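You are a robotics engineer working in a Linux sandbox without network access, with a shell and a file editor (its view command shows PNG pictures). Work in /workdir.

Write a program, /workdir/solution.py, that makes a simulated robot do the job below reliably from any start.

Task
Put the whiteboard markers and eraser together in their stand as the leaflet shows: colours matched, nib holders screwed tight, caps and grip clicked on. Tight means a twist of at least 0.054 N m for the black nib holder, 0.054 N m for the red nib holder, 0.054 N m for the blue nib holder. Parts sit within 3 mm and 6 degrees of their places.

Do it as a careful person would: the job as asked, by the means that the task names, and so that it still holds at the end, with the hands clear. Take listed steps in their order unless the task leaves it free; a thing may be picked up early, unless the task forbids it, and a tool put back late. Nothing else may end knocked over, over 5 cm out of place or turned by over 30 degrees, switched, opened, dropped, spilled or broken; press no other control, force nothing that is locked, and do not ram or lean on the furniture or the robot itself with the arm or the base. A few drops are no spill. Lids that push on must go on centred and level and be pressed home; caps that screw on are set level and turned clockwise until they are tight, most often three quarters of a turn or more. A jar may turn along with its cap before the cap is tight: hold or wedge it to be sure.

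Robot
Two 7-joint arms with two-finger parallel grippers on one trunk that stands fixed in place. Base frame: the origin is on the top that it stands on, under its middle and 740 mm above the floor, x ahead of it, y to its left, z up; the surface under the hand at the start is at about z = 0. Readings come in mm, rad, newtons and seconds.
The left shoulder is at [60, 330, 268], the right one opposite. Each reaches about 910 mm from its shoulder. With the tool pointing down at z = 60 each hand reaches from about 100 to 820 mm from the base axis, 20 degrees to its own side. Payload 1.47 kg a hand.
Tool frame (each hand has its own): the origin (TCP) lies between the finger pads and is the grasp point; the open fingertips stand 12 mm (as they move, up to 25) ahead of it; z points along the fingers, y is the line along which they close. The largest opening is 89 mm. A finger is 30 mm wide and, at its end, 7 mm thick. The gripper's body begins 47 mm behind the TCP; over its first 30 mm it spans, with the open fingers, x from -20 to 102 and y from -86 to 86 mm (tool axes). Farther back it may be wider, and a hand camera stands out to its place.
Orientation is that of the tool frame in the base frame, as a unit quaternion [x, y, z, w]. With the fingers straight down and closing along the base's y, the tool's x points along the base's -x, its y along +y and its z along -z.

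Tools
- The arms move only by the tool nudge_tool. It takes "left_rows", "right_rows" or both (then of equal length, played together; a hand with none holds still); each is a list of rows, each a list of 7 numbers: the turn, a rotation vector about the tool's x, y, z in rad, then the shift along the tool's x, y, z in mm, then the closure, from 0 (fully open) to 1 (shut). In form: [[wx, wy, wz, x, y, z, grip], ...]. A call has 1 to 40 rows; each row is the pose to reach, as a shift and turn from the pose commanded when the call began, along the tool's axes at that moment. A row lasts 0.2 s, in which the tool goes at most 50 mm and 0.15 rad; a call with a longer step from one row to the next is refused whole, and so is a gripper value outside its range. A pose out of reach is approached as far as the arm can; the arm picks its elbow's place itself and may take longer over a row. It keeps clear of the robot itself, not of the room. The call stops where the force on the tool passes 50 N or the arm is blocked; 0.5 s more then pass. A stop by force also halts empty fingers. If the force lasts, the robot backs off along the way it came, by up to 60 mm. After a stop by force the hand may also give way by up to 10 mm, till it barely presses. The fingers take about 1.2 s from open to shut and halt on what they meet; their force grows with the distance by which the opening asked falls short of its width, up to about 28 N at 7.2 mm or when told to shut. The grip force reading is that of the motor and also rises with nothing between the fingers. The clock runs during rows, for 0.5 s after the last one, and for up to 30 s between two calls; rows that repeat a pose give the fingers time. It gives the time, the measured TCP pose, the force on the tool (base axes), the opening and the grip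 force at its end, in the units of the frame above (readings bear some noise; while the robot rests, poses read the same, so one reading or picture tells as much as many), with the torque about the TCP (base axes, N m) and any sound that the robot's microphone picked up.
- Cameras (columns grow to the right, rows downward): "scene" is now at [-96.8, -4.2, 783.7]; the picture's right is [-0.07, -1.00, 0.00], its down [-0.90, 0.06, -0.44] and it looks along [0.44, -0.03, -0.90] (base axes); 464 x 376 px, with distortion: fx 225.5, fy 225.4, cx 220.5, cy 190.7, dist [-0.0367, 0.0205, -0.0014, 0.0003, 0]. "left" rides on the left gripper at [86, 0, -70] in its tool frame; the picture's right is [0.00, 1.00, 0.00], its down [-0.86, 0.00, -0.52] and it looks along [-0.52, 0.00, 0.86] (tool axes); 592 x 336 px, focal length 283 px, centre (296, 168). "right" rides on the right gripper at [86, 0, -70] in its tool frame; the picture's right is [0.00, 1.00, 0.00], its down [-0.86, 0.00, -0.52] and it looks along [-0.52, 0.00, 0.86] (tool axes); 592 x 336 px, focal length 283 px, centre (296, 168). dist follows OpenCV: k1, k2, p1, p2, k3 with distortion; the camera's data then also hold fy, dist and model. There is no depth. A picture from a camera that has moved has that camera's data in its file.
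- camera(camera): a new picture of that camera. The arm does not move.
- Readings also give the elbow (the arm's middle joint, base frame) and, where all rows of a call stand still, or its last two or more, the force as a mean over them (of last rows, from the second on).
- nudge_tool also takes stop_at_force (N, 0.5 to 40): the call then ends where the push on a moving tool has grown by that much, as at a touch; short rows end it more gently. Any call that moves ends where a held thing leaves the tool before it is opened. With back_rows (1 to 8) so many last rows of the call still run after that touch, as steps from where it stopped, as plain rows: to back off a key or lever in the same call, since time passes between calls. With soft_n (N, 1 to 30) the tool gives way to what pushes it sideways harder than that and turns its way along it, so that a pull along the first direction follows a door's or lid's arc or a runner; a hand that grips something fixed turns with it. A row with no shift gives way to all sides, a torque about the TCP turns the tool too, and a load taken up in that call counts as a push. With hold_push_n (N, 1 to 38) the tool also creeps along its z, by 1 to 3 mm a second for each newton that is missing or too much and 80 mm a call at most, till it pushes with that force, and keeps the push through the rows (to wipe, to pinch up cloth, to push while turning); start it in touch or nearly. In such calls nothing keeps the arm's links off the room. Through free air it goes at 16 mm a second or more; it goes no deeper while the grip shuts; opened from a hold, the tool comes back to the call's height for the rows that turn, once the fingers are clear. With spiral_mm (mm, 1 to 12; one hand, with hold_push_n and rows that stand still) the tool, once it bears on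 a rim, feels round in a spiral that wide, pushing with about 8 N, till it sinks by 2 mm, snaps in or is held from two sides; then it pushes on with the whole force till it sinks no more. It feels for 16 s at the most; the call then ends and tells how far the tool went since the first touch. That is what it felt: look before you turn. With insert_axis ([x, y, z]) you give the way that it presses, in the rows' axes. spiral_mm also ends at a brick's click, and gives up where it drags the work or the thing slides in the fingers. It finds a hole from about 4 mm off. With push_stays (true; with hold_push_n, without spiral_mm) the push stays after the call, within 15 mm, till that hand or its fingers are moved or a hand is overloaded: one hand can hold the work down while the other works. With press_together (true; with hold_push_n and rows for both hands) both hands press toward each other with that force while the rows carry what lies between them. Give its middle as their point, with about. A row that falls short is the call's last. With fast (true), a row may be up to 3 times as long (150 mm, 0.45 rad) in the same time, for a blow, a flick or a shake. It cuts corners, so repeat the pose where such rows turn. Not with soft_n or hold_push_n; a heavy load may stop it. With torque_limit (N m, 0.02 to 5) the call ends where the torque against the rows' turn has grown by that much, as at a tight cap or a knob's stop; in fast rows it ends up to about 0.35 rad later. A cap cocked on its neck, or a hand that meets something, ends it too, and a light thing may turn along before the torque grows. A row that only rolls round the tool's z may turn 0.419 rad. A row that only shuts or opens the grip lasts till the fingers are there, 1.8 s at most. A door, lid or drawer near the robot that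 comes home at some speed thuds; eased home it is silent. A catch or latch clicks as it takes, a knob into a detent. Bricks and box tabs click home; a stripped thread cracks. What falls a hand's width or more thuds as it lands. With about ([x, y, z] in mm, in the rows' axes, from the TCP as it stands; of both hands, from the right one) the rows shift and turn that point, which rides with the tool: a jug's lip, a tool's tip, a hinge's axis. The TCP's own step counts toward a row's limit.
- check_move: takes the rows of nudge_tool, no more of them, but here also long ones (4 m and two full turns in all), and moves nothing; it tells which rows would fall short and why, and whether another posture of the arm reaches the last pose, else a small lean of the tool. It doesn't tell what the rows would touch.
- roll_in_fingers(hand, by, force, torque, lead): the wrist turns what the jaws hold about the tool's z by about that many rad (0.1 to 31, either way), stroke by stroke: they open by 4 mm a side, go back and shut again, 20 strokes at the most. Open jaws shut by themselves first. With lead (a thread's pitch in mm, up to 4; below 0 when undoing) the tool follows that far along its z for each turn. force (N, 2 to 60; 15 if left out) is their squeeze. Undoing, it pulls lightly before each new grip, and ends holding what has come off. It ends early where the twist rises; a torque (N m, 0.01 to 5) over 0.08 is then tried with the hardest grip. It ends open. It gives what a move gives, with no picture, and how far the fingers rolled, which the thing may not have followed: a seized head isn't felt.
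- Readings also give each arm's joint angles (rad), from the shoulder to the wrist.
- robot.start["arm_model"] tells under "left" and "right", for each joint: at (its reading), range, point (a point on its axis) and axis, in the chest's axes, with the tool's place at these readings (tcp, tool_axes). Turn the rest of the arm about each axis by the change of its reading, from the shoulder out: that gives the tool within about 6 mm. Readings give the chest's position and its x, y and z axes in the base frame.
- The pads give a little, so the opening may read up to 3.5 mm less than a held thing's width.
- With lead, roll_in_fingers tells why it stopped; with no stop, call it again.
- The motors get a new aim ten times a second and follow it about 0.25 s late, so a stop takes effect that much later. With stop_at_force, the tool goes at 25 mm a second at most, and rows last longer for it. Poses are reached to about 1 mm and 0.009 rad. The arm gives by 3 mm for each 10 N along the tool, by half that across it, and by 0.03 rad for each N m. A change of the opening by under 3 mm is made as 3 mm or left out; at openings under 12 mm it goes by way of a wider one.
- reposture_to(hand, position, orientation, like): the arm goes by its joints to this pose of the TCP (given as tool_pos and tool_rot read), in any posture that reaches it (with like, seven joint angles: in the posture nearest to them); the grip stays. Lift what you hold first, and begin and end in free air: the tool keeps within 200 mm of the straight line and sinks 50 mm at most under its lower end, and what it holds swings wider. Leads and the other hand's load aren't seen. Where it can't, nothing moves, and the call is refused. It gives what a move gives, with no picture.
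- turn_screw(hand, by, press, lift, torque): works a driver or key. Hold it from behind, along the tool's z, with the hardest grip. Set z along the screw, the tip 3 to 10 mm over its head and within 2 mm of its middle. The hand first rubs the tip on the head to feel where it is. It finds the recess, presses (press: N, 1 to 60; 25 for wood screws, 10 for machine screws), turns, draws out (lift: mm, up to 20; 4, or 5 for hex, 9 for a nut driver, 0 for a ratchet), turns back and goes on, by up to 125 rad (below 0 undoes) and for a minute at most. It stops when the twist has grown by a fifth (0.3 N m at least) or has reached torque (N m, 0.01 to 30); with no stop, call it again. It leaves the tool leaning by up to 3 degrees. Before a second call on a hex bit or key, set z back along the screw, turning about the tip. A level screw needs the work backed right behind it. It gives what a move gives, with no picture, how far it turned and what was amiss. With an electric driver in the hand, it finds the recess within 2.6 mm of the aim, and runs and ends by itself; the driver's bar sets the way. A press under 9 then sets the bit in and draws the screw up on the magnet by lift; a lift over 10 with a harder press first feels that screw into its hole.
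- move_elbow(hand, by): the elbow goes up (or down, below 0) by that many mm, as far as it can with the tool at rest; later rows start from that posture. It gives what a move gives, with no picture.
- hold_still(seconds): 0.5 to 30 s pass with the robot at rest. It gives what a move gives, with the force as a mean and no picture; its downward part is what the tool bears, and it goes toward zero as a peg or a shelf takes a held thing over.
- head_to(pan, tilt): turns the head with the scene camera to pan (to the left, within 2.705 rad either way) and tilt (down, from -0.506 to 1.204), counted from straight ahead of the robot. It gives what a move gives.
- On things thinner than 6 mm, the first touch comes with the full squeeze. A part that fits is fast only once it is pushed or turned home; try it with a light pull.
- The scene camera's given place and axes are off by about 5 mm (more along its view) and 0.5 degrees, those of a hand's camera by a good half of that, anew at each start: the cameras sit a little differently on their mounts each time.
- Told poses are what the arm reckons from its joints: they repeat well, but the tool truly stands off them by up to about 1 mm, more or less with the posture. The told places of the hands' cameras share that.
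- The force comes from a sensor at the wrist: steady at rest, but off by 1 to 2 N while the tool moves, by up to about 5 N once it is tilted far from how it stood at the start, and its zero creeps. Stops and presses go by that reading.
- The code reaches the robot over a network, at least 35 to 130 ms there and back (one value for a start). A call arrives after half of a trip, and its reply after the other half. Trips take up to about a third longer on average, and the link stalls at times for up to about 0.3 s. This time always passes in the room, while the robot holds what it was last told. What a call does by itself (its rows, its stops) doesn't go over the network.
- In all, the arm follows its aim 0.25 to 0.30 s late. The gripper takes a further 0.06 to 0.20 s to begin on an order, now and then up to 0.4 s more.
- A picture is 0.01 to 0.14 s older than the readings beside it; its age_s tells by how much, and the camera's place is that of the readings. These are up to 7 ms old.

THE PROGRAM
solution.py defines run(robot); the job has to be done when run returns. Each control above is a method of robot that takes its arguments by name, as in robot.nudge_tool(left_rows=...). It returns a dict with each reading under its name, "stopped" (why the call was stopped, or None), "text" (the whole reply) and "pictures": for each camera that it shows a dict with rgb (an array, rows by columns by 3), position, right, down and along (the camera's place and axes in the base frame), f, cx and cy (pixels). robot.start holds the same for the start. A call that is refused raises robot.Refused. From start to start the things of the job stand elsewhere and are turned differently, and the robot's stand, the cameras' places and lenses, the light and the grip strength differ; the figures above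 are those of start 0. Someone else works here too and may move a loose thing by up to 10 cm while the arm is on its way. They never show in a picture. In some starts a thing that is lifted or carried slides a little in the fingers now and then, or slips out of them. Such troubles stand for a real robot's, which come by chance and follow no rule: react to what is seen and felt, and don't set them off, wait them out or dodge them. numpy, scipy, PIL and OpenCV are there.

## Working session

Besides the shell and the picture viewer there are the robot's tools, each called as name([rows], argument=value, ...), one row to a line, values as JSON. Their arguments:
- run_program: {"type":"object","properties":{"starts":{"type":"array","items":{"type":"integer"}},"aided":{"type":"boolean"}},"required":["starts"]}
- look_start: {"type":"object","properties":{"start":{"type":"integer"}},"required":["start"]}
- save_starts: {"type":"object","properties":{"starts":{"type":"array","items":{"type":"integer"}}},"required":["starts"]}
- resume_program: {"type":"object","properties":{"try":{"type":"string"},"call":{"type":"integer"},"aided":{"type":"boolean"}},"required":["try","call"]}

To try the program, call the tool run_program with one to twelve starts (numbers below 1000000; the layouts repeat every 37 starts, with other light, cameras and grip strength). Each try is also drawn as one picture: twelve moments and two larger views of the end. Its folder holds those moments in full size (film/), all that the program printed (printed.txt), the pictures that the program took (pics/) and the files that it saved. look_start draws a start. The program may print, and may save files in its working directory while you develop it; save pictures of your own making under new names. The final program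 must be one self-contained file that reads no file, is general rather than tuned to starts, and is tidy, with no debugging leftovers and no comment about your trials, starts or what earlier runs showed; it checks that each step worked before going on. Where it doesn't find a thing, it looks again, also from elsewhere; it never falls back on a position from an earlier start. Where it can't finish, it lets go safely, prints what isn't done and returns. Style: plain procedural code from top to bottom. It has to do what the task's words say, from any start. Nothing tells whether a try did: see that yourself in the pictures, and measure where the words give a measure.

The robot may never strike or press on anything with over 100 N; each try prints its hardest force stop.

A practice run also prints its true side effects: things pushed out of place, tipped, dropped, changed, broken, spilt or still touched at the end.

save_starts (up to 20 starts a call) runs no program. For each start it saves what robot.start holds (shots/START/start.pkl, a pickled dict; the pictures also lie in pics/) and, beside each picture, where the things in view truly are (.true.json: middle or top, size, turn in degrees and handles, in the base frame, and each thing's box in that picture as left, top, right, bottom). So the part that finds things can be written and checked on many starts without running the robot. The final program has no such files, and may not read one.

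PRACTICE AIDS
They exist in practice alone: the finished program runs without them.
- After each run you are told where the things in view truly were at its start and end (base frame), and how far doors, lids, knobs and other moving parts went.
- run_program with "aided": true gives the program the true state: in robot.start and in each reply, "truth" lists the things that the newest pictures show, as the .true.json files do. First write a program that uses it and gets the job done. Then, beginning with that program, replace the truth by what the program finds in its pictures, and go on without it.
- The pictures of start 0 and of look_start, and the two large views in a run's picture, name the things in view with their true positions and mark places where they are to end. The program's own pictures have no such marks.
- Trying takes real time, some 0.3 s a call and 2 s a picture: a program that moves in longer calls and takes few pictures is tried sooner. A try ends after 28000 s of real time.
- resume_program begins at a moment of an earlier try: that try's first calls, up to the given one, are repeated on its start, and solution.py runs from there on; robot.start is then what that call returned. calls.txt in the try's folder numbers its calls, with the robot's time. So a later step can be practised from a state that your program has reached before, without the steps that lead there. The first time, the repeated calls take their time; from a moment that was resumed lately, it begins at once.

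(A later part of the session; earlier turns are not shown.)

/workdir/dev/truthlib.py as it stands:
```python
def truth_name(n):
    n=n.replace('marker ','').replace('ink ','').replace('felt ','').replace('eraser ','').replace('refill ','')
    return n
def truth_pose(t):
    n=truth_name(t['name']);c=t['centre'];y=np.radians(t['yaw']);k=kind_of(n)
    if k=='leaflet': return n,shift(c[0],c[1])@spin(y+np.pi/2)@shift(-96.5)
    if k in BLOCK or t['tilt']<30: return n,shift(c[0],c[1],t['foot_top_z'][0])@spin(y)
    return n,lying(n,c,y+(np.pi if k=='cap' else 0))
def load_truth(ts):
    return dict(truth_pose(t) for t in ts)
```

View /workdir/view/a.png

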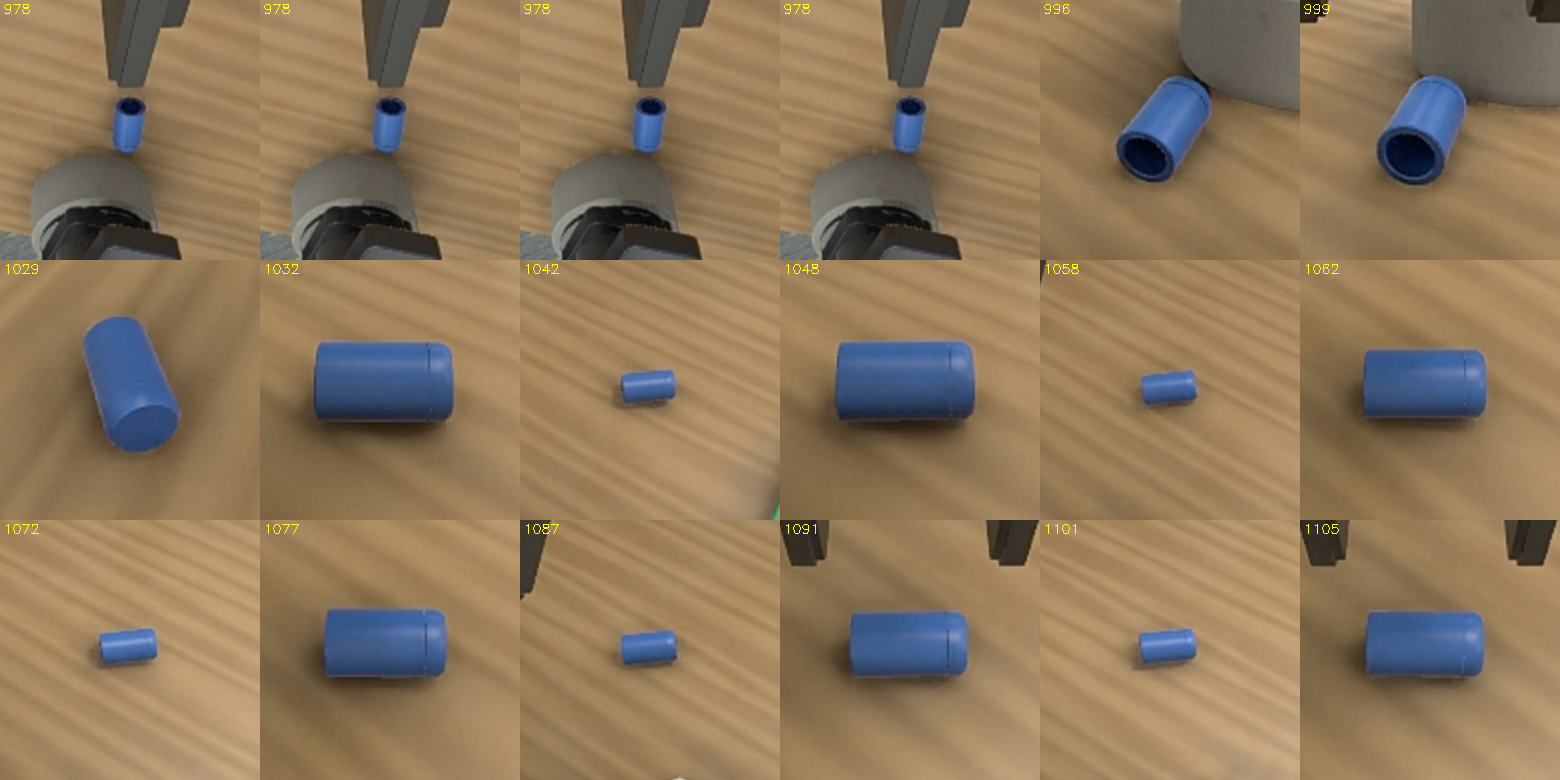

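```bash
cd /workdir; ls; ls dev src; wc -l src/*; cat dev/build.sh; cat src/00* src/05* src/10*
```

```text
dev
pics
runs
shots
solution.py
src
start0
view
dev:
build.sh
env.py
exp0.py
flip.py
kin0.py
layouts.py
lib0.py
ortho.py
ov.py
ov2.py
rooms.pkl
sheet.py
sub.py
t_cal.py
t_col.py
t_leaf.py
t_plan.py
t_why.py
tab.py
truthlib.py

src:
05_debug.py
10_geometry.py
20_clearance.py
30_motion.py
40_vision.py
45_recognition.py
50_planning.py
60_skills.py
70_job.py
   11 src/05_debug.py
  274 src/10_geometry.py
  134 src/20_clearance.py
  208 src/30_motion.py
  320 src/40_vision.py
   40 src/45_recognition.py
  174 src/50_planning.py
  297 src/60_skills.py
   77 src/70_job.py
 1535 total
#!/bin/bash
# build.sh        -> solution.py with logging ;  build.sh final -> stripped
cd /workdir/src
if [ "$1" = final ]; then cat 10_* [2-9]*.py | grep -v '# dbg$' > ../solution.py
else cat 10_* 05_* [2-9]*.py ../dev/truthlib.py > ../solution.py; fi
cd ..; python3 -m py_compile solution.py && rm -rf __pycache__; wc -l solution.py
import pickle, time, sys  # dbg
import numpy as np  # dbg
np.set_printoptions(precision=2, suppress=True, linewidth=200)  # dbg
LOG = open("log.txt", "w")  # dbg
def note(*words): print("%6.1f" % now.get("time", 0), *words, file=LOG, flush=True)  # dbg
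SHOTS = [0]  # dbg
def keep_picture(camera, picture): SHOTS[0] += 1; note("picture", SHOTS[0], camera); pickle.dump(dict(now={k: v for k, v in now.items() if k not in ("text", "arm_model")}, camera=camera, picture=dict(picture, rgb=cv2.imencode(".png", picture["rgb"])[1]), things=dict(things), held=dict(held), room=dict(room), done=list(done), seated=list(seated), oriented=set(oriented), slots=dict(slots), racked=list(racked), mounting=dict(mounting), truth=TRUTH[0]), open("v%03d.pkl" % SHOTS[0], "wb"))  # dbg
TRUTH = [None]  # dbg
CHOICE = [None]  # dbg
ROBOT = [None]  # dbg
def TWIST(name): return [(t["name"][-6:], t["yaw"], t["foot_top_z"], t["tilt"]) for t in TRUTH[0] or [] if t["name"] in (name, colour_of(name) + " marker barrel")]  # dbg
"""Puts the whiteboard markers and the eraser together in their stand.

Lengths are in mm, angles in rad, forces in N. A pose is a 4 x 4 matrix in the base frame. The pose
of a part has its origin in the middle of the end that goes down, and its z toward the other end.
"""
import itertools
import re

import cv2
import numpy as np
from scipy.spatial.transform import Rotation

# ---------------------------------------------------------------------------------------- the set

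COLOURS = ("black", "red", "blue")
PARTS = [colour + " " + kind for kind in ("barrel", "cartridge", "nib holder", "cap") for colour in COLOURS] + ["pad", "grip"]
RESTS_ON = dict(zip(PARTS, ["stand"] * 3 + PARTS[:9] + ["stand", "pad"]))
# Round parts, as stacked pieces of (height, radius) rings.
PROFILE = {
    "barrel": [[(0, 10.5), (79, 10.5)], [(79, 8.5), (86, 8.5)]],
    "cartridge": [[(0, 6.0), (88, 6.0)]],
    "nib holder": [[(0, 10.5), (18, 10.5)], [(18, 7.0), (29, 7.0), (37, 3.0)], [(37, 2.6), (44, 1.2)]],
    "cap": [[(0, 10.5), (34.5, 10.5), (36, 9.0)]],
}
BLOCK = {"stand": (300, 76, 36), "rack": (160, 96, 30), "pad": (100, 44, 14), "grip": (100, 44, 20)}
SOCKETS = {"black": (-120, 8), "red": (-62, 8), "blue": (-4, 8)}
LABEL_ROW, LABEL_SIZE, SOCKET_RADIUS = -24, (30, 14), 11.1
TRAY, TRAY_SIZE = (88, 0), (102, 46)
SEAT = {"barrel": 8, "cartridge": 12, "nib holder": 88, "cap": 105, "pad": 31, "grip": 45}
ENTRANCE = {"barrel": 36, "cartridge": 94, "nib holder": 100, "cap": 132, "pad": 36, "grip": 49}
RESTS_HIGH = {"nib holder": 5, "cap": 1.4, "grip": 1.5}  # above its seat, till it is screwed or pressed
SEATED_WITHIN = {"barrel": 6, "cartridge": 10, "nib holder": 2.8, "cap": 4, "pad": 2.4, "grip": 1.8}
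PITCH, RUN_DOWN, TIGHT = 1.6, 19, 0.054  # a nib holder's thread, the turn that runs it down, the twist in N m
COLLAR, STEM = 18, 14  # of a nib holder: the collar's height, the stem's thickness
RACK_ROWS = {"barrel": -28, "cartridge": 28}
RACK_COLUMNS, RACK_FLOOR = (-55, 0, 55), 5
NIB_DROOP = np.radians(15)
LEAFLET_WIDTH, LEAFLET_FOOT, LEAFLET_TOP = 420, 193, (153, 265)
WOOD = np.array([1.30, 1.0, 0.64])

# -------------------------------------------------------------------------------------- the robot

HANDS = ("left", "right")
OTHER = {"left": "right", "right": "left"}
SIDE = {"left": 1, "right": -1}
SHOULDER = {"left": np.array([60.0, 330, 268]), "right": np.array([60.0, -330, 268])}
JOINT_SIGNS = {"left": np.array([-1.0, 1, -1, 1, -1, 1, -1]), "right": np.ones(7)}
LOWEST = np.array([-3.054, -2.024, -3.054, -0.052, -3.054, -1.658, -3.054])
HIGHEST = np.array([3.054, 2.059, 3.054, 3.159, 3.054, 3.106, 3.054])
OFFSETS = np.array([[0, 0, 0], [0, 0, 0], [0, 0, 293], [52.5, 0, 0], [-77.5, 0, 342.5], [0, 0, 0],
                    [-76, 0, 97], [0, 0, 149.8]])
FLANGE = np.diag([-1.0, -1, 1])
# Balls that cover the right arm: link, x, y, z, radius. The left arm is its mirror image.
ARM_BALLS = np.array([
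    [0, 0, 0, -225, 52], [0, 0, 0, -180, 49], [0, 0, 0, -135, 49], [0, 0, -8, -90, 48],
    [0, 0, -18, -45, 45], [0, 0, -10, 0, 48], [1, 0, 70, 0, 50], [1, 0, 80, 60, 42],
    [1, 0, 70, 125, 50], [1, 0, 10, 130, 50], [1, 0, 0, 180, 46], [2, 0, 0, -70, 46],
    [2, 22, 14, -38, 45], [2, 52, 20, 0, 47], [3, 0, -60, 0, 48], [3, -38, -72, 36, 42],
    [3, -77, -66, 76, 46], [3, -77, -5, 85, 47], [3, -77, 0, 150, 43], [4, 0, 0, -150, 42],
    [4, 0, -22, -110, 40], [4, 0, -50, -72, 32], [4, 0, -58, -36, 32], [4, 0, -48, 0, 40],
    [5, 0, 0, 0, 41], [5, -40, 0, 0, 41], [5, -76, 0, 0, 44], [5, -76, 0, 45, 44],
    [5, -76, 0, 82, 46]], float)
# Balls that cover the gripper's body and camera, in the tool frame: x, y, z, radius.
PALM_BALLS = np.array([[0, -22, -72, 31], [0, 22, -72, 31], [0, -15, -112, 38], [0, 15, -112, 38],
                       [-38, 0, -92, 23], [-38, 0, -110, 23], [58, 0, -98, 14], [93, 0, -82, 20]], float)
FULLY_OPEN = 88.7
UP = np.array([0.0, 0, 1])
CAMERA, CAMERA_TILT = (86, 0, -70), 0.66  # a hand camera's place, and its best line of sight from the tool's z
MIDDLE = np.array([330.0, 0, 0])  # of the space in which both arms work

# ------------------------------------------------------------------------------ how things are held

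ALL_ROUND = np.arange(24) * np.pi / 12
HOVER, FINGER_GAP, TABLE_GAP = 70, 14, 1.8
# How far from a part's lower end the fingers begin, if it is taken lying.
FINGER_FOOT = {"barrel": 48, "cartridge": 60, "nib holder": -3.5, "cap": 2.5, "pad": 6.5, "grip": 5}
# For a part that is taken standing: the height of the grasp on it, and its depth in the fingers.
UPRIGHT_GRASP = {"barrel": (72, 15), "cartridge": (81, 8), "nib holder": (9, 7), "cap": (26, 10)}
# For a round part that lies: penalty, the camera's heading from the part's upper end, lean. The
# fingers lean toward the lower end, so that they still point down when the part has been stood up.
LYING_GRASPS = ((0.0, np.pi, 0.62), (0.2, np.pi, 0.45), (0.6, np.pi, 0.25), (0.8, 0, -0.9), (1.0, np.pi, 0),
                (1.2, 0, -0.65), (2.0, 0, -0.35))

# ------------------------------------------------------------------------- what the program knows

now = {}      # the latest readings
opening = {}  # hand -> the opening that was last asked of it
held = {}     # hand -> (name of the part, its pose in the tool frame)
things = {}   # name -> pose
room = {}     # table (outline) and wall (solid)
last_seen = {}  # name -> where a thing that is missing was last
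seated = []   # the parts that have been put in their seats
done = []     # the parts that are fast in their seats
oriented = set()  # the caps whose open end is known
sounds = []   # what was heard since the last part was taken
shunned = []  # (hand, posture) that could not be reached
slots = {}    # part -> its place in the rack
racked = []   # the parts that still stand in the rack
taken_upright = set()  # the parts that stood on end when they were last taken
mounting = {}  # camera -> correction of its told pose
balance = {}  # camera -> colour gains
chance = np.random.default_rng(0)


def kind_of(name):
    return name.split(" ", 1)[1] if name.startswith(COLOURS) else name


def colour_of(name):
    return {"pad": "grey", "grip": "green"}.get(name, name.split(" ")[0])


def length_of(name):
    kind = kind_of(name)
    return PROFILE[kind][-1][-1][0] if kind in PROFILE else BLOCK[kind][2]


def thickness_of(name):
    kind = kind_of(name)
    return 2 * PROFILE[kind][0][0][1] if kind in PROFILE else BLOCK[kind][1]


# --------------------------------------------------------------------------------------- geometry

def rotation_z(angle):
    c, s, o = np.cos(angle), np.sin(angle), np.zeros(np.shape(angle))
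    return np.stack([c, -s, o, s, c, o, o, o, o + 1], -1).reshape(np.shape(angle) + (3, 3))


def rotation_y(angle):
    c, s, o = np.cos(angle), np.sin(angle), np.zeros(np.shape(angle))
    return np.stack([c, o, s, o, o + 1, o, -s, o, c], -1).reshape(np.shape(angle) + (3, 3))


def frame(position=(0, 0, 0), rotation=np.eye(3)):
    pose = np.eye(4)
    pose[:3, :3], pose[:3, 3] = rotation, position
    return pose


def shift(x=0.0, y=0.0, z=0.0):
    return frame((x, y, z))


def spin(angle):
    return frame(rotation=rotation_z(angle))


def tip_over(angle):
    return frame(rotation=rotation_y(angle))


def inverse(pose):
    return frame(-pose[:3, :3].T @ pose[:3, 3], pose[:3, :3].T)


def carry(pose, points):
    return np.asarray(points, float) @ pose[:3, :3].T + pose[:3, 3]


def turn_between(a, b):
    """The rotation vector from pose a to pose b, in a's axes."""
    return Rotation.from_matrix(a[:3, :3].T @ b[:3, :3]).as_rotvec()


def distance(a, b):
    return np.linalg.norm(a[:3, 3] - b[:3, 3])


def heading_of(vector):
    return np.arctan2(vector[1], vector[0])


def pointing_down(point, heading, lean=0.0):
    """A tool pose whose camera faces the heading; the fingers lean that way by lean."""
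    return frame(point, rotation_z(heading) @ rotation_y(-lean) @ np.diag([-1.0, 1, -1]))


def is_upright(pose):
    return pose[2, 2] > 0.9


def middle_of(name, pose=None):
    return carry(things[name] if pose is None else pose, (0, 0, length_of(name) / 2))


def lying(name, point, heading):
    """The pose of a part at rest on the table, its middle over the point."""
    kind = kind_of(name)
    if kind in BLOCK:
        return standing(point, heading)
    droop, height = (NIB_DROOP, 9.1) if kind == "nib holder" else (0.0, thickness_of(name) / 2)
    return (shift(point[0], point[1], height) @ spin(heading) @ tip_over(np.pi / 2 + droop)
            @ shift(z=-length_of(name) / 2))


def standing(point, heading=0.0):
    return shift(point[0], point[1]) @ spin(heading)


def level_of(name):
    """The height of what a round part lies on."""
    return middle_of(name)[2] - middle_of(name, lying(name, (0, 0), 0))[2]


def seat_of(name):
    """The pose in which a part has to end."""
    kind = kind_of(name)
    return things["stand"] @ shift(*(SOCKETS[colour_of(name)] if kind in PROFILE else TRAY), SEAT[kind])


# ------------------------------------------------------------------------------------- kinematics

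def forward(hand, joints):
    """Origins and axes of the seven links and the tool, for one posture or many."""
    q = np.asarray(joints, float) * JOINT_SIGNS[hand]
    axes = np.broadcast_to(np.eye(3), q.shape[:-1] + (3, 3))
    origin, origins, frames = SHOULDER[hand], [], []
    for i in range(7):
        origin = origin + axes @ OFFSETS[i]
        axes = axes @ (rotation_y if i % 2 else rotation_z)(q[..., i])
        origins.append(origin)
        frames.append(axes)
    origins.append(origin + axes @ OFFSETS[7])
    frames.append(axes @ FLANGE)
    return np.stack(origins, -2), np.stack(frames, -3)


def tool_at(hand, joints):
    origins, frames = forward(hand, joints)
    return frame(origins[7], frames[7])


def wrap(angle, lowest=-np.pi):
    return (angle - lowest) % (2 * np.pi) + lowest


def postures(hand, pose, reserve=0.12):
    """The postures that reach a pose, in closed form for each angle of the last joint."""
    q7 = np.radians(np.arange(-174, 175, 2.0))
    wrist_axes = pose[:3, :3] @ FLANGE @ rotation_z(-q7)
    wrist = carry(pose, -OFFSETS[7]) - wrist_axes @ OFFSETS[6] - SHOULDER[hand]
    upper_arm, forearm = OFFSETS[2] + OFFSETS[3], OFFSETS[4]
    a, b = np.linalg.norm(upper_arm), np.linalg.norm(forearm)
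    bend = ((wrist ** 2).sum(1) - a * a - b * b) / (2 * a * b)
    q4 = np.arccos(np.clip(bend, -1, 1)) + np.arcsin(upper_arm[0] / a) - np.arcsin(forearm[0] / b)
    from_elbow = rotation_y(-q4) @ upper_arm + forearm
    from_wrist = np.einsum("nji,nj->ni", wrist_axes, wrist)
    swing = from_elbow[:, 2] / np.hypot(from_wrist[:, 0], from_wrist[:, 2])
    possible = (bend > -1) & (bend < 0.96) & (abs(swing) < 1)
    found = []
    for wrist_flip in (1, -1):
        q6 = np.arctan2(-from_wrist[:, 0], from_wrist[:, 2]) + wrist_flip * np.arccos(np.clip(swing, -1, 1))
        q6 = wrap(q6, -2.4)
        rolled = np.einsum("nij,nj->ni", rotation_y(q6), from_wrist)
        q5 = wrap(heading_of(from_elbow.T) - heading_of(rolled.T))
        axes = wrist_axes @ rotation_y(-q6) @ rotation_z(-q5) @ rotation_y(-q4)
        for flip in (1, -1):
            q1 = np.arctan2(flip * axes[:, 1, 2], flip * axes[:, 0, 2])
            q2 = flip * np.arccos(np.clip(axes[:, 2, 2], -1, 1))
            q3 = np.arctan2(flip * axes[:, 2, 1], -flip * axes[:, 2, 0])
            found.append(np.stack([q1, q2, q3, q4, q5, q6, q7], -1)[possible])
    found = np.vstack(found) * JOINT_SIGNS[hand]
    return found[((found > LOWEST + reserve) & (found < HIGHEST - reserve)).all(1)]


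def strain(hand, many):
    """How awkward postures are: near the joints' ends, twisted, stretched, or with a low elbow."""
    used = (2 * many - LOWEST - HIGHEST) / (HIGHEST - LOWEST)
    elbow_height = forward(hand, many)[0][:, 3, 2]
    return ((used ** 6).sum(1) + 0.15 * (used[:, [0, 2, 4]] ** 2).sum(1) + ((565 - elbow_height) / 220) ** 2
            + np.clip(0.5 - many[:, 5], 0, 1) + 2 * np.clip(1.15 - many[:, 3], 0, 1))

cat: 'src/00*': No such file or directory
```

```bash
cd /workdir; cat src/20* src/30*
```

```text
# -------------------------------------------------------------------------------------- clearance
# A solid is a box with rounded edges, packed as one row: middle, axes, half sizes, radius.

def solid(pose, half, radius=0.0):
    return np.concatenate([pose[:3, 3], pose[:3, :3].ravel(), half, [radius]])


def rod(start, end, radius):
    start, end = np.array(start, float), np.array(end, float)
    along = end - start
    axes = rotation_z(heading_of(along)) @ rotation_y(np.arctan2(np.hypot(*along[:2]), along[2]))
    return solid(frame((start + end) / 2, axes), (0, 0, np.linalg.norm(along) / 2), radius)


def gaps(points, solids):
    """Signed distances, points by solids."""
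    axes = solids[:, 3:12].reshape(-1, 3, 3)
    local = points @ np.hstack(axes) - np.einsum("mi,mij->mj", solids[:, :3], axes).ravel()
    over = abs(local).reshape(len(points), -1, 3) - solids[:, 12:15]
    deepest = np.maximum(np.maximum(over[..., 0], over[..., 1]), over[..., 2])
    outside = np.maximum(over, 0)
    return np.sqrt(np.einsum("nmi,nmi->nm", outside, outside)) + np.minimum(deepest, 0) - solids[:, 15]


POLE = np.array([(-3.0, 0, 120), (-175, 0, 780)])
MAST = np.array([rod(*POLE, 20), solid(shift(-2, 0, 22), (16, 16, 0), 27),
                 rod((-2, 0, 40), (-2, 0, 85), 36), solid(shift(-12, 0, 110), (78, 16, 6), 8),
                 solid(shift(-145, 0, 790), (30, 30, 10), 50)])
FEET = np.array([part for x, y, _ in SHOULDER.values()
                 for part in (solid(shift(x, y, -30), (12, 12, 0), 56), rod((x, y, 25), (x - 85, y, 25), 24))])


def solids_of(name):
    kind, pose = kind_of(name), things[name]
    if kind == "leaflet":
        depth, height = LEAFLET_TOP
        board = pose @ shift(depth / 2, 0, height / 2) @ tip_over(np.arctan2(depth, height))
        return [solid(board, (3, LEAFLET_WIDTH / 2, np.hypot(depth, height) / 2), 8),
                solid(pose @ shift(0.75 * LEAFLET_FOOT, 0, 60), (LEAFLET_FOOT / 4, LEAFLET_WIDTH / 2, 60), 8)]
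    if kind in BLOCK:
        half = np.array(BLOCK[kind]) / 2
        return [solid(pose @ shift(z=half[2]), half, 4 if kind == "rack" else 1.5)]
    radius = thickness_of(name) / 2
    return [solid(pose @ shift(z=length_of(name) / 2), (0, 0, length_of(name) / 2 - radius / 2), radius + 1.5)]


def obstacles(skip=(), cautious=True):
    """The solids of all that is known; while a tall thing is missing, it may be anywhere on the table."""
    rows = [row for name in things if name not in skip for row in solids_of(name)]
    unknown = cautious and ("stand" not in things or (racked and "rack" not in things))
    return np.array(rows + [solid(shift(z=150 * bool(unknown) - 500), (5000, 5000, 500))] + room.get("walls", []))


def fingertips(width):
    """How far the fingertips stand ahead of the TCP."""
    return np.interp(width, (0, 21, 45, 62, FULLY_OPEN), (24.7, 25.3, 23.6, 20.9, 12.5))


def hand_balls(width, load=None):
    """Balls over the gripper and its load, in the tool frame: x, y, z, radius, room to keep."""
    tips, half = fingertips(width), width / 2
    finger = [(x, half + 3.5, tips - 3.5, 3.5, 0) for x in (-11.5, -4, 4, 11.5)]
    finger += [(x, half + 4, tips - 11, 4, 0) for x in (-11, 0, 11)]
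    finger += [(x, half + 6, tips - back, 6.5, 1) for x in (-9, 9) for back in (22, 33, 44)]
    root = np.array([0, half + 13, tips - 54, 13, 3])
    knuckle = np.array([0, 43 + 0.37 * width, -37 - 0.35 * width, 13, 3])
    finger = np.array(finger + [root, (root + knuckle) / 2, knuckle])
    balls = [np.c_[PALM_BALLS, np.full(len(PALM_BALLS), 5)], finger, finger * (1, -1, 1, 1, 1)]
    if load:
        name, grasp = load
        if kind_of(name) in BLOCK:
            radius, spots = 10, [(x, y, 10) for x in (-41, -14, 14, 41) for y in (-13, 13)]
        else:
            radius = thickness_of(name) / 2
            spots = [(0, 0, z) for z in np.linspace(radius, length_of(name) - radius, 6)]
        balls.append(np.c_[carry(grasp, spots), np.tile((radius, 0), (len(spots), 1))])
    return np.vstack(balls)


def hand_room(pose, balls, solids):
    """The least gap between the gripper alone and the solids, the mast and the arms' feet."""
    points = carry(pose, balls[:, :3])
    gap = gaps(points, np.vstack([solids, MAST, FEET])) - (balls[:, 3] + balls[:, 4])[:, None]
    return gap.min()


def arm_balls(hand, many, balls):
    """The centres (postures by balls by 3), radii and links of the balls over an arm and its hand."""
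    origins, frames = forward(hand, many)
    links = np.r_[ARM_BALLS[:, 0], np.full(len(balls), 7)].astype(int)
    local = np.vstack([ARM_BALLS[:, 1:4] * (1, -SIDE[hand], 1), balls[:, :3]])
    centres = origins[:, links] + np.einsum("nbij,bj->nbi", frames[:, links], local)
    return centres, np.r_[ARM_BALLS[:, 4], balls[:, 3]], links


def arm_solids(hand, joints=None, column_only=False):
    balls = np.vstack([PALM_BALLS, [(0, y, z, 36) for y in (-42, 42) for z in (-50, -8)]])
    posture = joints_of(hand) if joints is None else joints
    centres, radii, links = arm_balls(hand, posture[None], balls)
    return np.array([solid(frame(centre), (0, 0, 0), radius)
                     for centre, radius, link in zip(centres[0], radii, links) if link == 0 or not column_only])


def least_gap(centres, radii, solids):
    """For each posture, the least gap between its balls and the solids."""
    middle = centres.mean(0)
    reach = np.linalg.norm(centres - middle, axis=2).max(0) + radii + 50
    close = gaps(middle, solids) < reach[:, None]
    if not close.any():
        return np.full(len(centres), 50.0)
    chosen = close.any(1)
    gap = gaps(centres[:, chosen].reshape(-1, 3), solids[close.any(0)]).min(1)
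    return np.minimum((gap.reshape(len(centres), -1) - radii[chosen]).min(1), 50)


def clearance(hand, many, balls, solids, other_arm):
    """For each posture, the room that is left beyond the margins, to the room and to the robot."""
    centres, radii, links = arm_balls(hand, many, balls)
    margins = np.r_[np.where(ARM_BALLS[:, 0] > 1, LINK_MARGIN, 0), balls[:, 4]]
    moving = links > 0
    to_room = least_gap(centres[:, moving], (radii + margins)[moving], solids)
    to_mast = least_gap(centres[:, moving], radii[moving], np.vstack([MAST, FEET])) - MAST_MARGIN
    to_other = least_gap(centres[:, moving], radii[moving], other_arm)
    coarse = (links < 7) | (radii > 12)
    first, second = np.nonzero((links[:, None] - links[None] >= 3) & (coarse | (np.arange(len(links)) % 3 == 0))[:, None])
    apart = np.linalg.norm(centres[:, first] - centres[:, second], axis=2) - radii[first] - radii[second]
    near_wrist = (links[first] == 7) & (links[second] == 4)
    to_self = (apart + 18 * near_wrist).min(1)
    return np.minimum(np.minimum(to_room, to_mast), np.minimum(to_other, to_self) - BODY_MARGIN)


LINK_MARGIN, MAST_MARGIN, BODY_MARGIN = 15, 8, 26


# ----------------------------------------------------------------------------------------- motion

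def ask(robot, control, **arguments):
    """Call a control and keep its readings; None if it is refused."""
    try:
        reply = getattr(robot, control)(**arguments)
    except robot.Refused as why:
        note("refused", control, why)  # dbg
        return None
    now.update({key: value for key, value in reply.items() if key != "pictures"})
    sounds.extend(word for line in reply["text"].splitlines() if "heard" in line for word in re.findall("[a-z]+", line))
    if reply["stopped"] or "heard" in reply["text"]: note("  *", control, reply["stopped"], [line for line in reply["text"].splitlines() if "heard" in line]) if "as much as was asked" not in (reply["stopped"] or "") else 0  # dbg
    TRUTH[0] = reply.get("truth", TRUTH[0])  # dbg
    for hand in [hand for hand in held if width_of(hand) < 6]:
        note("LOST", held[hand][0], tool_of(hand)[:3, 3])  # dbg
        name, _ = held.pop(hand)
        last_seen[name] = tool_of(hand)[:3, 3]
        oriented.discard(name)
    return reply


def joints_of(hand):
    return np.array(now[hand + "_joint angles"], float)


def tool_of(hand):
    return frame(now[hand + "_tool_pos"], Rotation.from_quat(now[hand + "_tool_rot"]).as_matrix())


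def width_of(hand):
    return now[hand + "_grip_width"]


def force_on(hand):
    return np.array(now[hand + "_wrist_force"], float)


def balls_of(hand):
    return hand_balls(width_of(hand), held.get(hand))


def row(hand, turn=(0, 0, 0), move=(0, 0, 0)):
    return [float(value) for value in (*turn, *move, np.clip(1 - opening[hand] / FULLY_OPEN, 0, 1))]


def nudge(robot, hand, rows, **options):
    return ask(robot, "nudge_tool", **{hand + "_rows": rows}, **options)


def set_fingers(robot, hand, width):
    if opening[hand] != width:
        opening[hand] = width
        nudge(robot, hand, [row(hand)])


def glide(robot, hand, pose, step=25.0, **options):
    """One straight move of the tool; tells whether it ran to its end."""
    here = tool_of(hand)
    turn, move = turn_between(here, pose), carry(inverse(here), pose[:3, 3])
    count = int(np.clip(np.ceil(max(np.linalg.norm(move) / step, np.linalg.norm(turn) / 0.12)), 1, 40))
    reply = nudge(robot, hand, [row(hand, turn * k / count, move * k / count) for k in range(1, count + 1)], **options)
    return bool(reply) and not reply["stopped"]


def is_at(hand, pose, within=1.0):
    here = tool_of(hand)
    return distance(here, pose) < within and np.linalg.norm(turn_between(here, pose)) < within / 60


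def settle(robot, hand, pose, within=0.4, **options):
    """Go straight to a pose and take out what the move left over."""
    for _ in range(3):
        if is_at(hand, pose, within):
            return True
        if not glide(robot, hand, pose, **options):
            return False
    return is_at(hand, pose, 2 * within + 1)


def find_way(hand, goal, solids, other_arm):
    """Postures that lead from the present one to the goal along free straight lines, or None."""
    start, balls = joints_of(hand), balls_of(hand)
    ends = np.minimum(clearance(hand, np.array([start, goal]), balls, solids, other_arm), 0) - 1
    weights = np.array([1, 1, 0.8, 0.8, 0.5, 0.5, 0.25])

    def free(a, b):
        count = int(np.linalg.norm((b - a) * weights) / 0.035) + 2
        for stride in (5, 1):
            way = a + np.linspace(0, 1, count)[::-stride, None] * (b - a)
            from_ends = np.linalg.norm((way[:, None] - [start, goal]) * weights, axis=2)
            wanted = np.minimum((ends + 60 * from_ends).min(1), 15)
            if (clearance(hand, way, balls, solids, other_arm) < wanted).any():
                return False
        return True

    if free(start, goal):
        return [goal]
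    trees = [[[start]], [[goal]]]
    for attempt in range(500):
        grown, met = trees[attempt % 2], trees[1 - attempt % 2]
        base = grown[chance.integers(len(grown))][-1]
        above = postures(hand, shift(*chance.normal((0, 0, 130), 50)) @ tool_at(hand, base))
        if len(above) and attempt % 6 < 4:
            sample = above[np.argmin(np.linalg.norm(above - base - chance.normal(0, 0.2, 7), axis=1))]
        else:
            sample = base + chance.random() * (met[0][0] - base) * 0.6 + chance.normal(0, 0.2, 7) / weights
            sample = np.clip(sample, LOWEST + 0.1, HIGHEST - 0.1)
        branch = min(grown, key=lambda way: np.linalg.norm((way[-1] - sample) * weights))
        if not free(branch[-1], sample):
            continue
        grown.append(branch + [sample])
        for twig in sorted(met, key=lambda way: np.linalg.norm((way[-1] - sample) * weights))[:2]:
            if free(sample, twig[-1]):
                way = (grown[-1] + twig[::-1])[::1 - 2 * (attempt % 2)]
                short, i = [], 0
                while i < len(way) - 1:
                    i = next(j for j in range(len(way) - 1, i, -1) if j == i + 1 or free(way[i], way[j]))
                    short.append(way[i])
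                return short
    return None


def follow(robot, hand, goal):
    """Bring the arm into a posture, in steps short enough for it to keep to the planned way."""
    limits = np.array([0.8, 0.7, 0.9, 0.9, 1.1, 1.1, 2.0])
    for _ in range(4):
        if abs(joints_of(hand) - goal).max() < 0.02:
            return True
        way = find_way(hand, goal, obstacles(), arm_solids(OTHER[hand]))
        if way is None:
            note("no way", hand, joints_of(hand), goal)  # dbg
            return False
        steps = []
        for a, b in zip([joints_of(hand)] + way, way):
            steps += list(np.linspace(a, b, int((abs(b - a) / limits).max()) + 2)[1:])
        for posture in steps:
            pose = tool_at(hand, posture)
            reply = ask(robot, "reposture_to", hand=hand, position=pose[:3, 3].tolist(),
                        orientation=Rotation.from_matrix(pose[:3, :3]).as_quat().tolist(), like=posture.tolist())
            if reply is None:
                return False
            if reply["stopped"] or abs(joints_of(hand) - posture).max() > 0.3:
                note("off the way", hand, reply and reply["stopped"], posture, joints_of(hand))  # dbg
                break
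        else:
            return True
        if is_at(hand, tool_at(hand, goal), 3):
            return True
    return False


def rest_postures(hand):
    """Postures that keep an idle arm high and turned away from the work, the best first."""
    return [np.array([swing, lean, 0, 1.55, 0, 1.45 - lean, joints_of(hand)[6]])
            for swing in (-1.6, -2.1, -1.2, -2.6, -2.9, -0.8, -0.4, 0.0) for lean in (0.1, -0.25)]


def stand_aside(robot, hand, needed=()):
    """Rest an arm where it leaves room for the postures that the other arm needs."""
    other, choices = OTHER[hand], rest_postures(hand)
    column = arm_solids(other, column_only=True)
    free = clearance(hand, np.array(choices), balls_of(hand), obstacles(), column) > 20
    choices = [posture for posture, fits in zip(choices, free) if fits]
    choices.sort(key=lambda posture: abs(posture - joints_of(hand)).max() > 0.3)
    if len(needed):
        centres, radii, _ = arm_balls(other, np.array(needed), balls_of(other))
        choices.sort(key=lambda posture: -min(least_gap(centres, radii, arm_solids(hand, posture)).min(), 30))
    return any(abs(posture - joints_of(hand)).max() < 0.3 or follow(robot, hand, posture) for posture in choices[:3])


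def travel(robot, hand, chain):
    """Go to the first posture of a chain, with the other arm clear of all of it."""
    stand_aside(robot, OTHER[hand], chain)
    return follow(robot, hand, chain[0])


def reach(hand, poses, balls, solids, start=None):
    """The easiest chain of like postures through the poses, as (cost, chain), or None."""
    options = [postures(hand, pose) for pose in poses]
    if not all(len(many) for many in options):
        return None
    chains = [options[-1]]
    for many, pose, later in zip(options[-2::-1], poses[-2::-1], poses[:0:-1]):
        apart = np.linalg.norm(chains[0][:, None] - many[None], axis=2)
        allowed = 0.25 + distance(pose, later) / 130 + 1.5 * np.linalg.norm(turn_between(pose, later))
        alike = apart.min(1) < allowed
        chains = [many[apart.argmin(1)[alike]]] + [chain[alike] for chain in chains]
    if not len(chains[0]):
        return None
    start = joints_of(hand) if start is None else start
    costs = (strain(hand, chains[0]) + strain(hand, chains[-1])) / 2 + 0.06 * np.linalg.norm(chains[0] - start, axis=1)
    for posture in [posture for arm, posture in shunned if arm == hand]:
        costs += 1.5 * (abs(chains[0] - posture).max(1) < 0.35)
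    order = np.argsort(costs)
    order = order[costs[order] < 3.5]
    order = order[np.unique((np.linspace(0, 1, 20) ** 2 * (len(order) - 1)).astype(int))] if len(order) else order
    column = arm_solids(OTHER[hand], column_only=True)
    for many in chains[::-1]:
        if len(order):
            spare = clearance(hand, many[order], balls, solids, column)
            costs[order] += 0.02 * np.clip(15 - spare, 0, None)
            order = order[spare > 0]
    if not len(order):
        return None
    best = order[np.argmin(costs[order])]
    return costs[best], [many[best] for many in chains]
```

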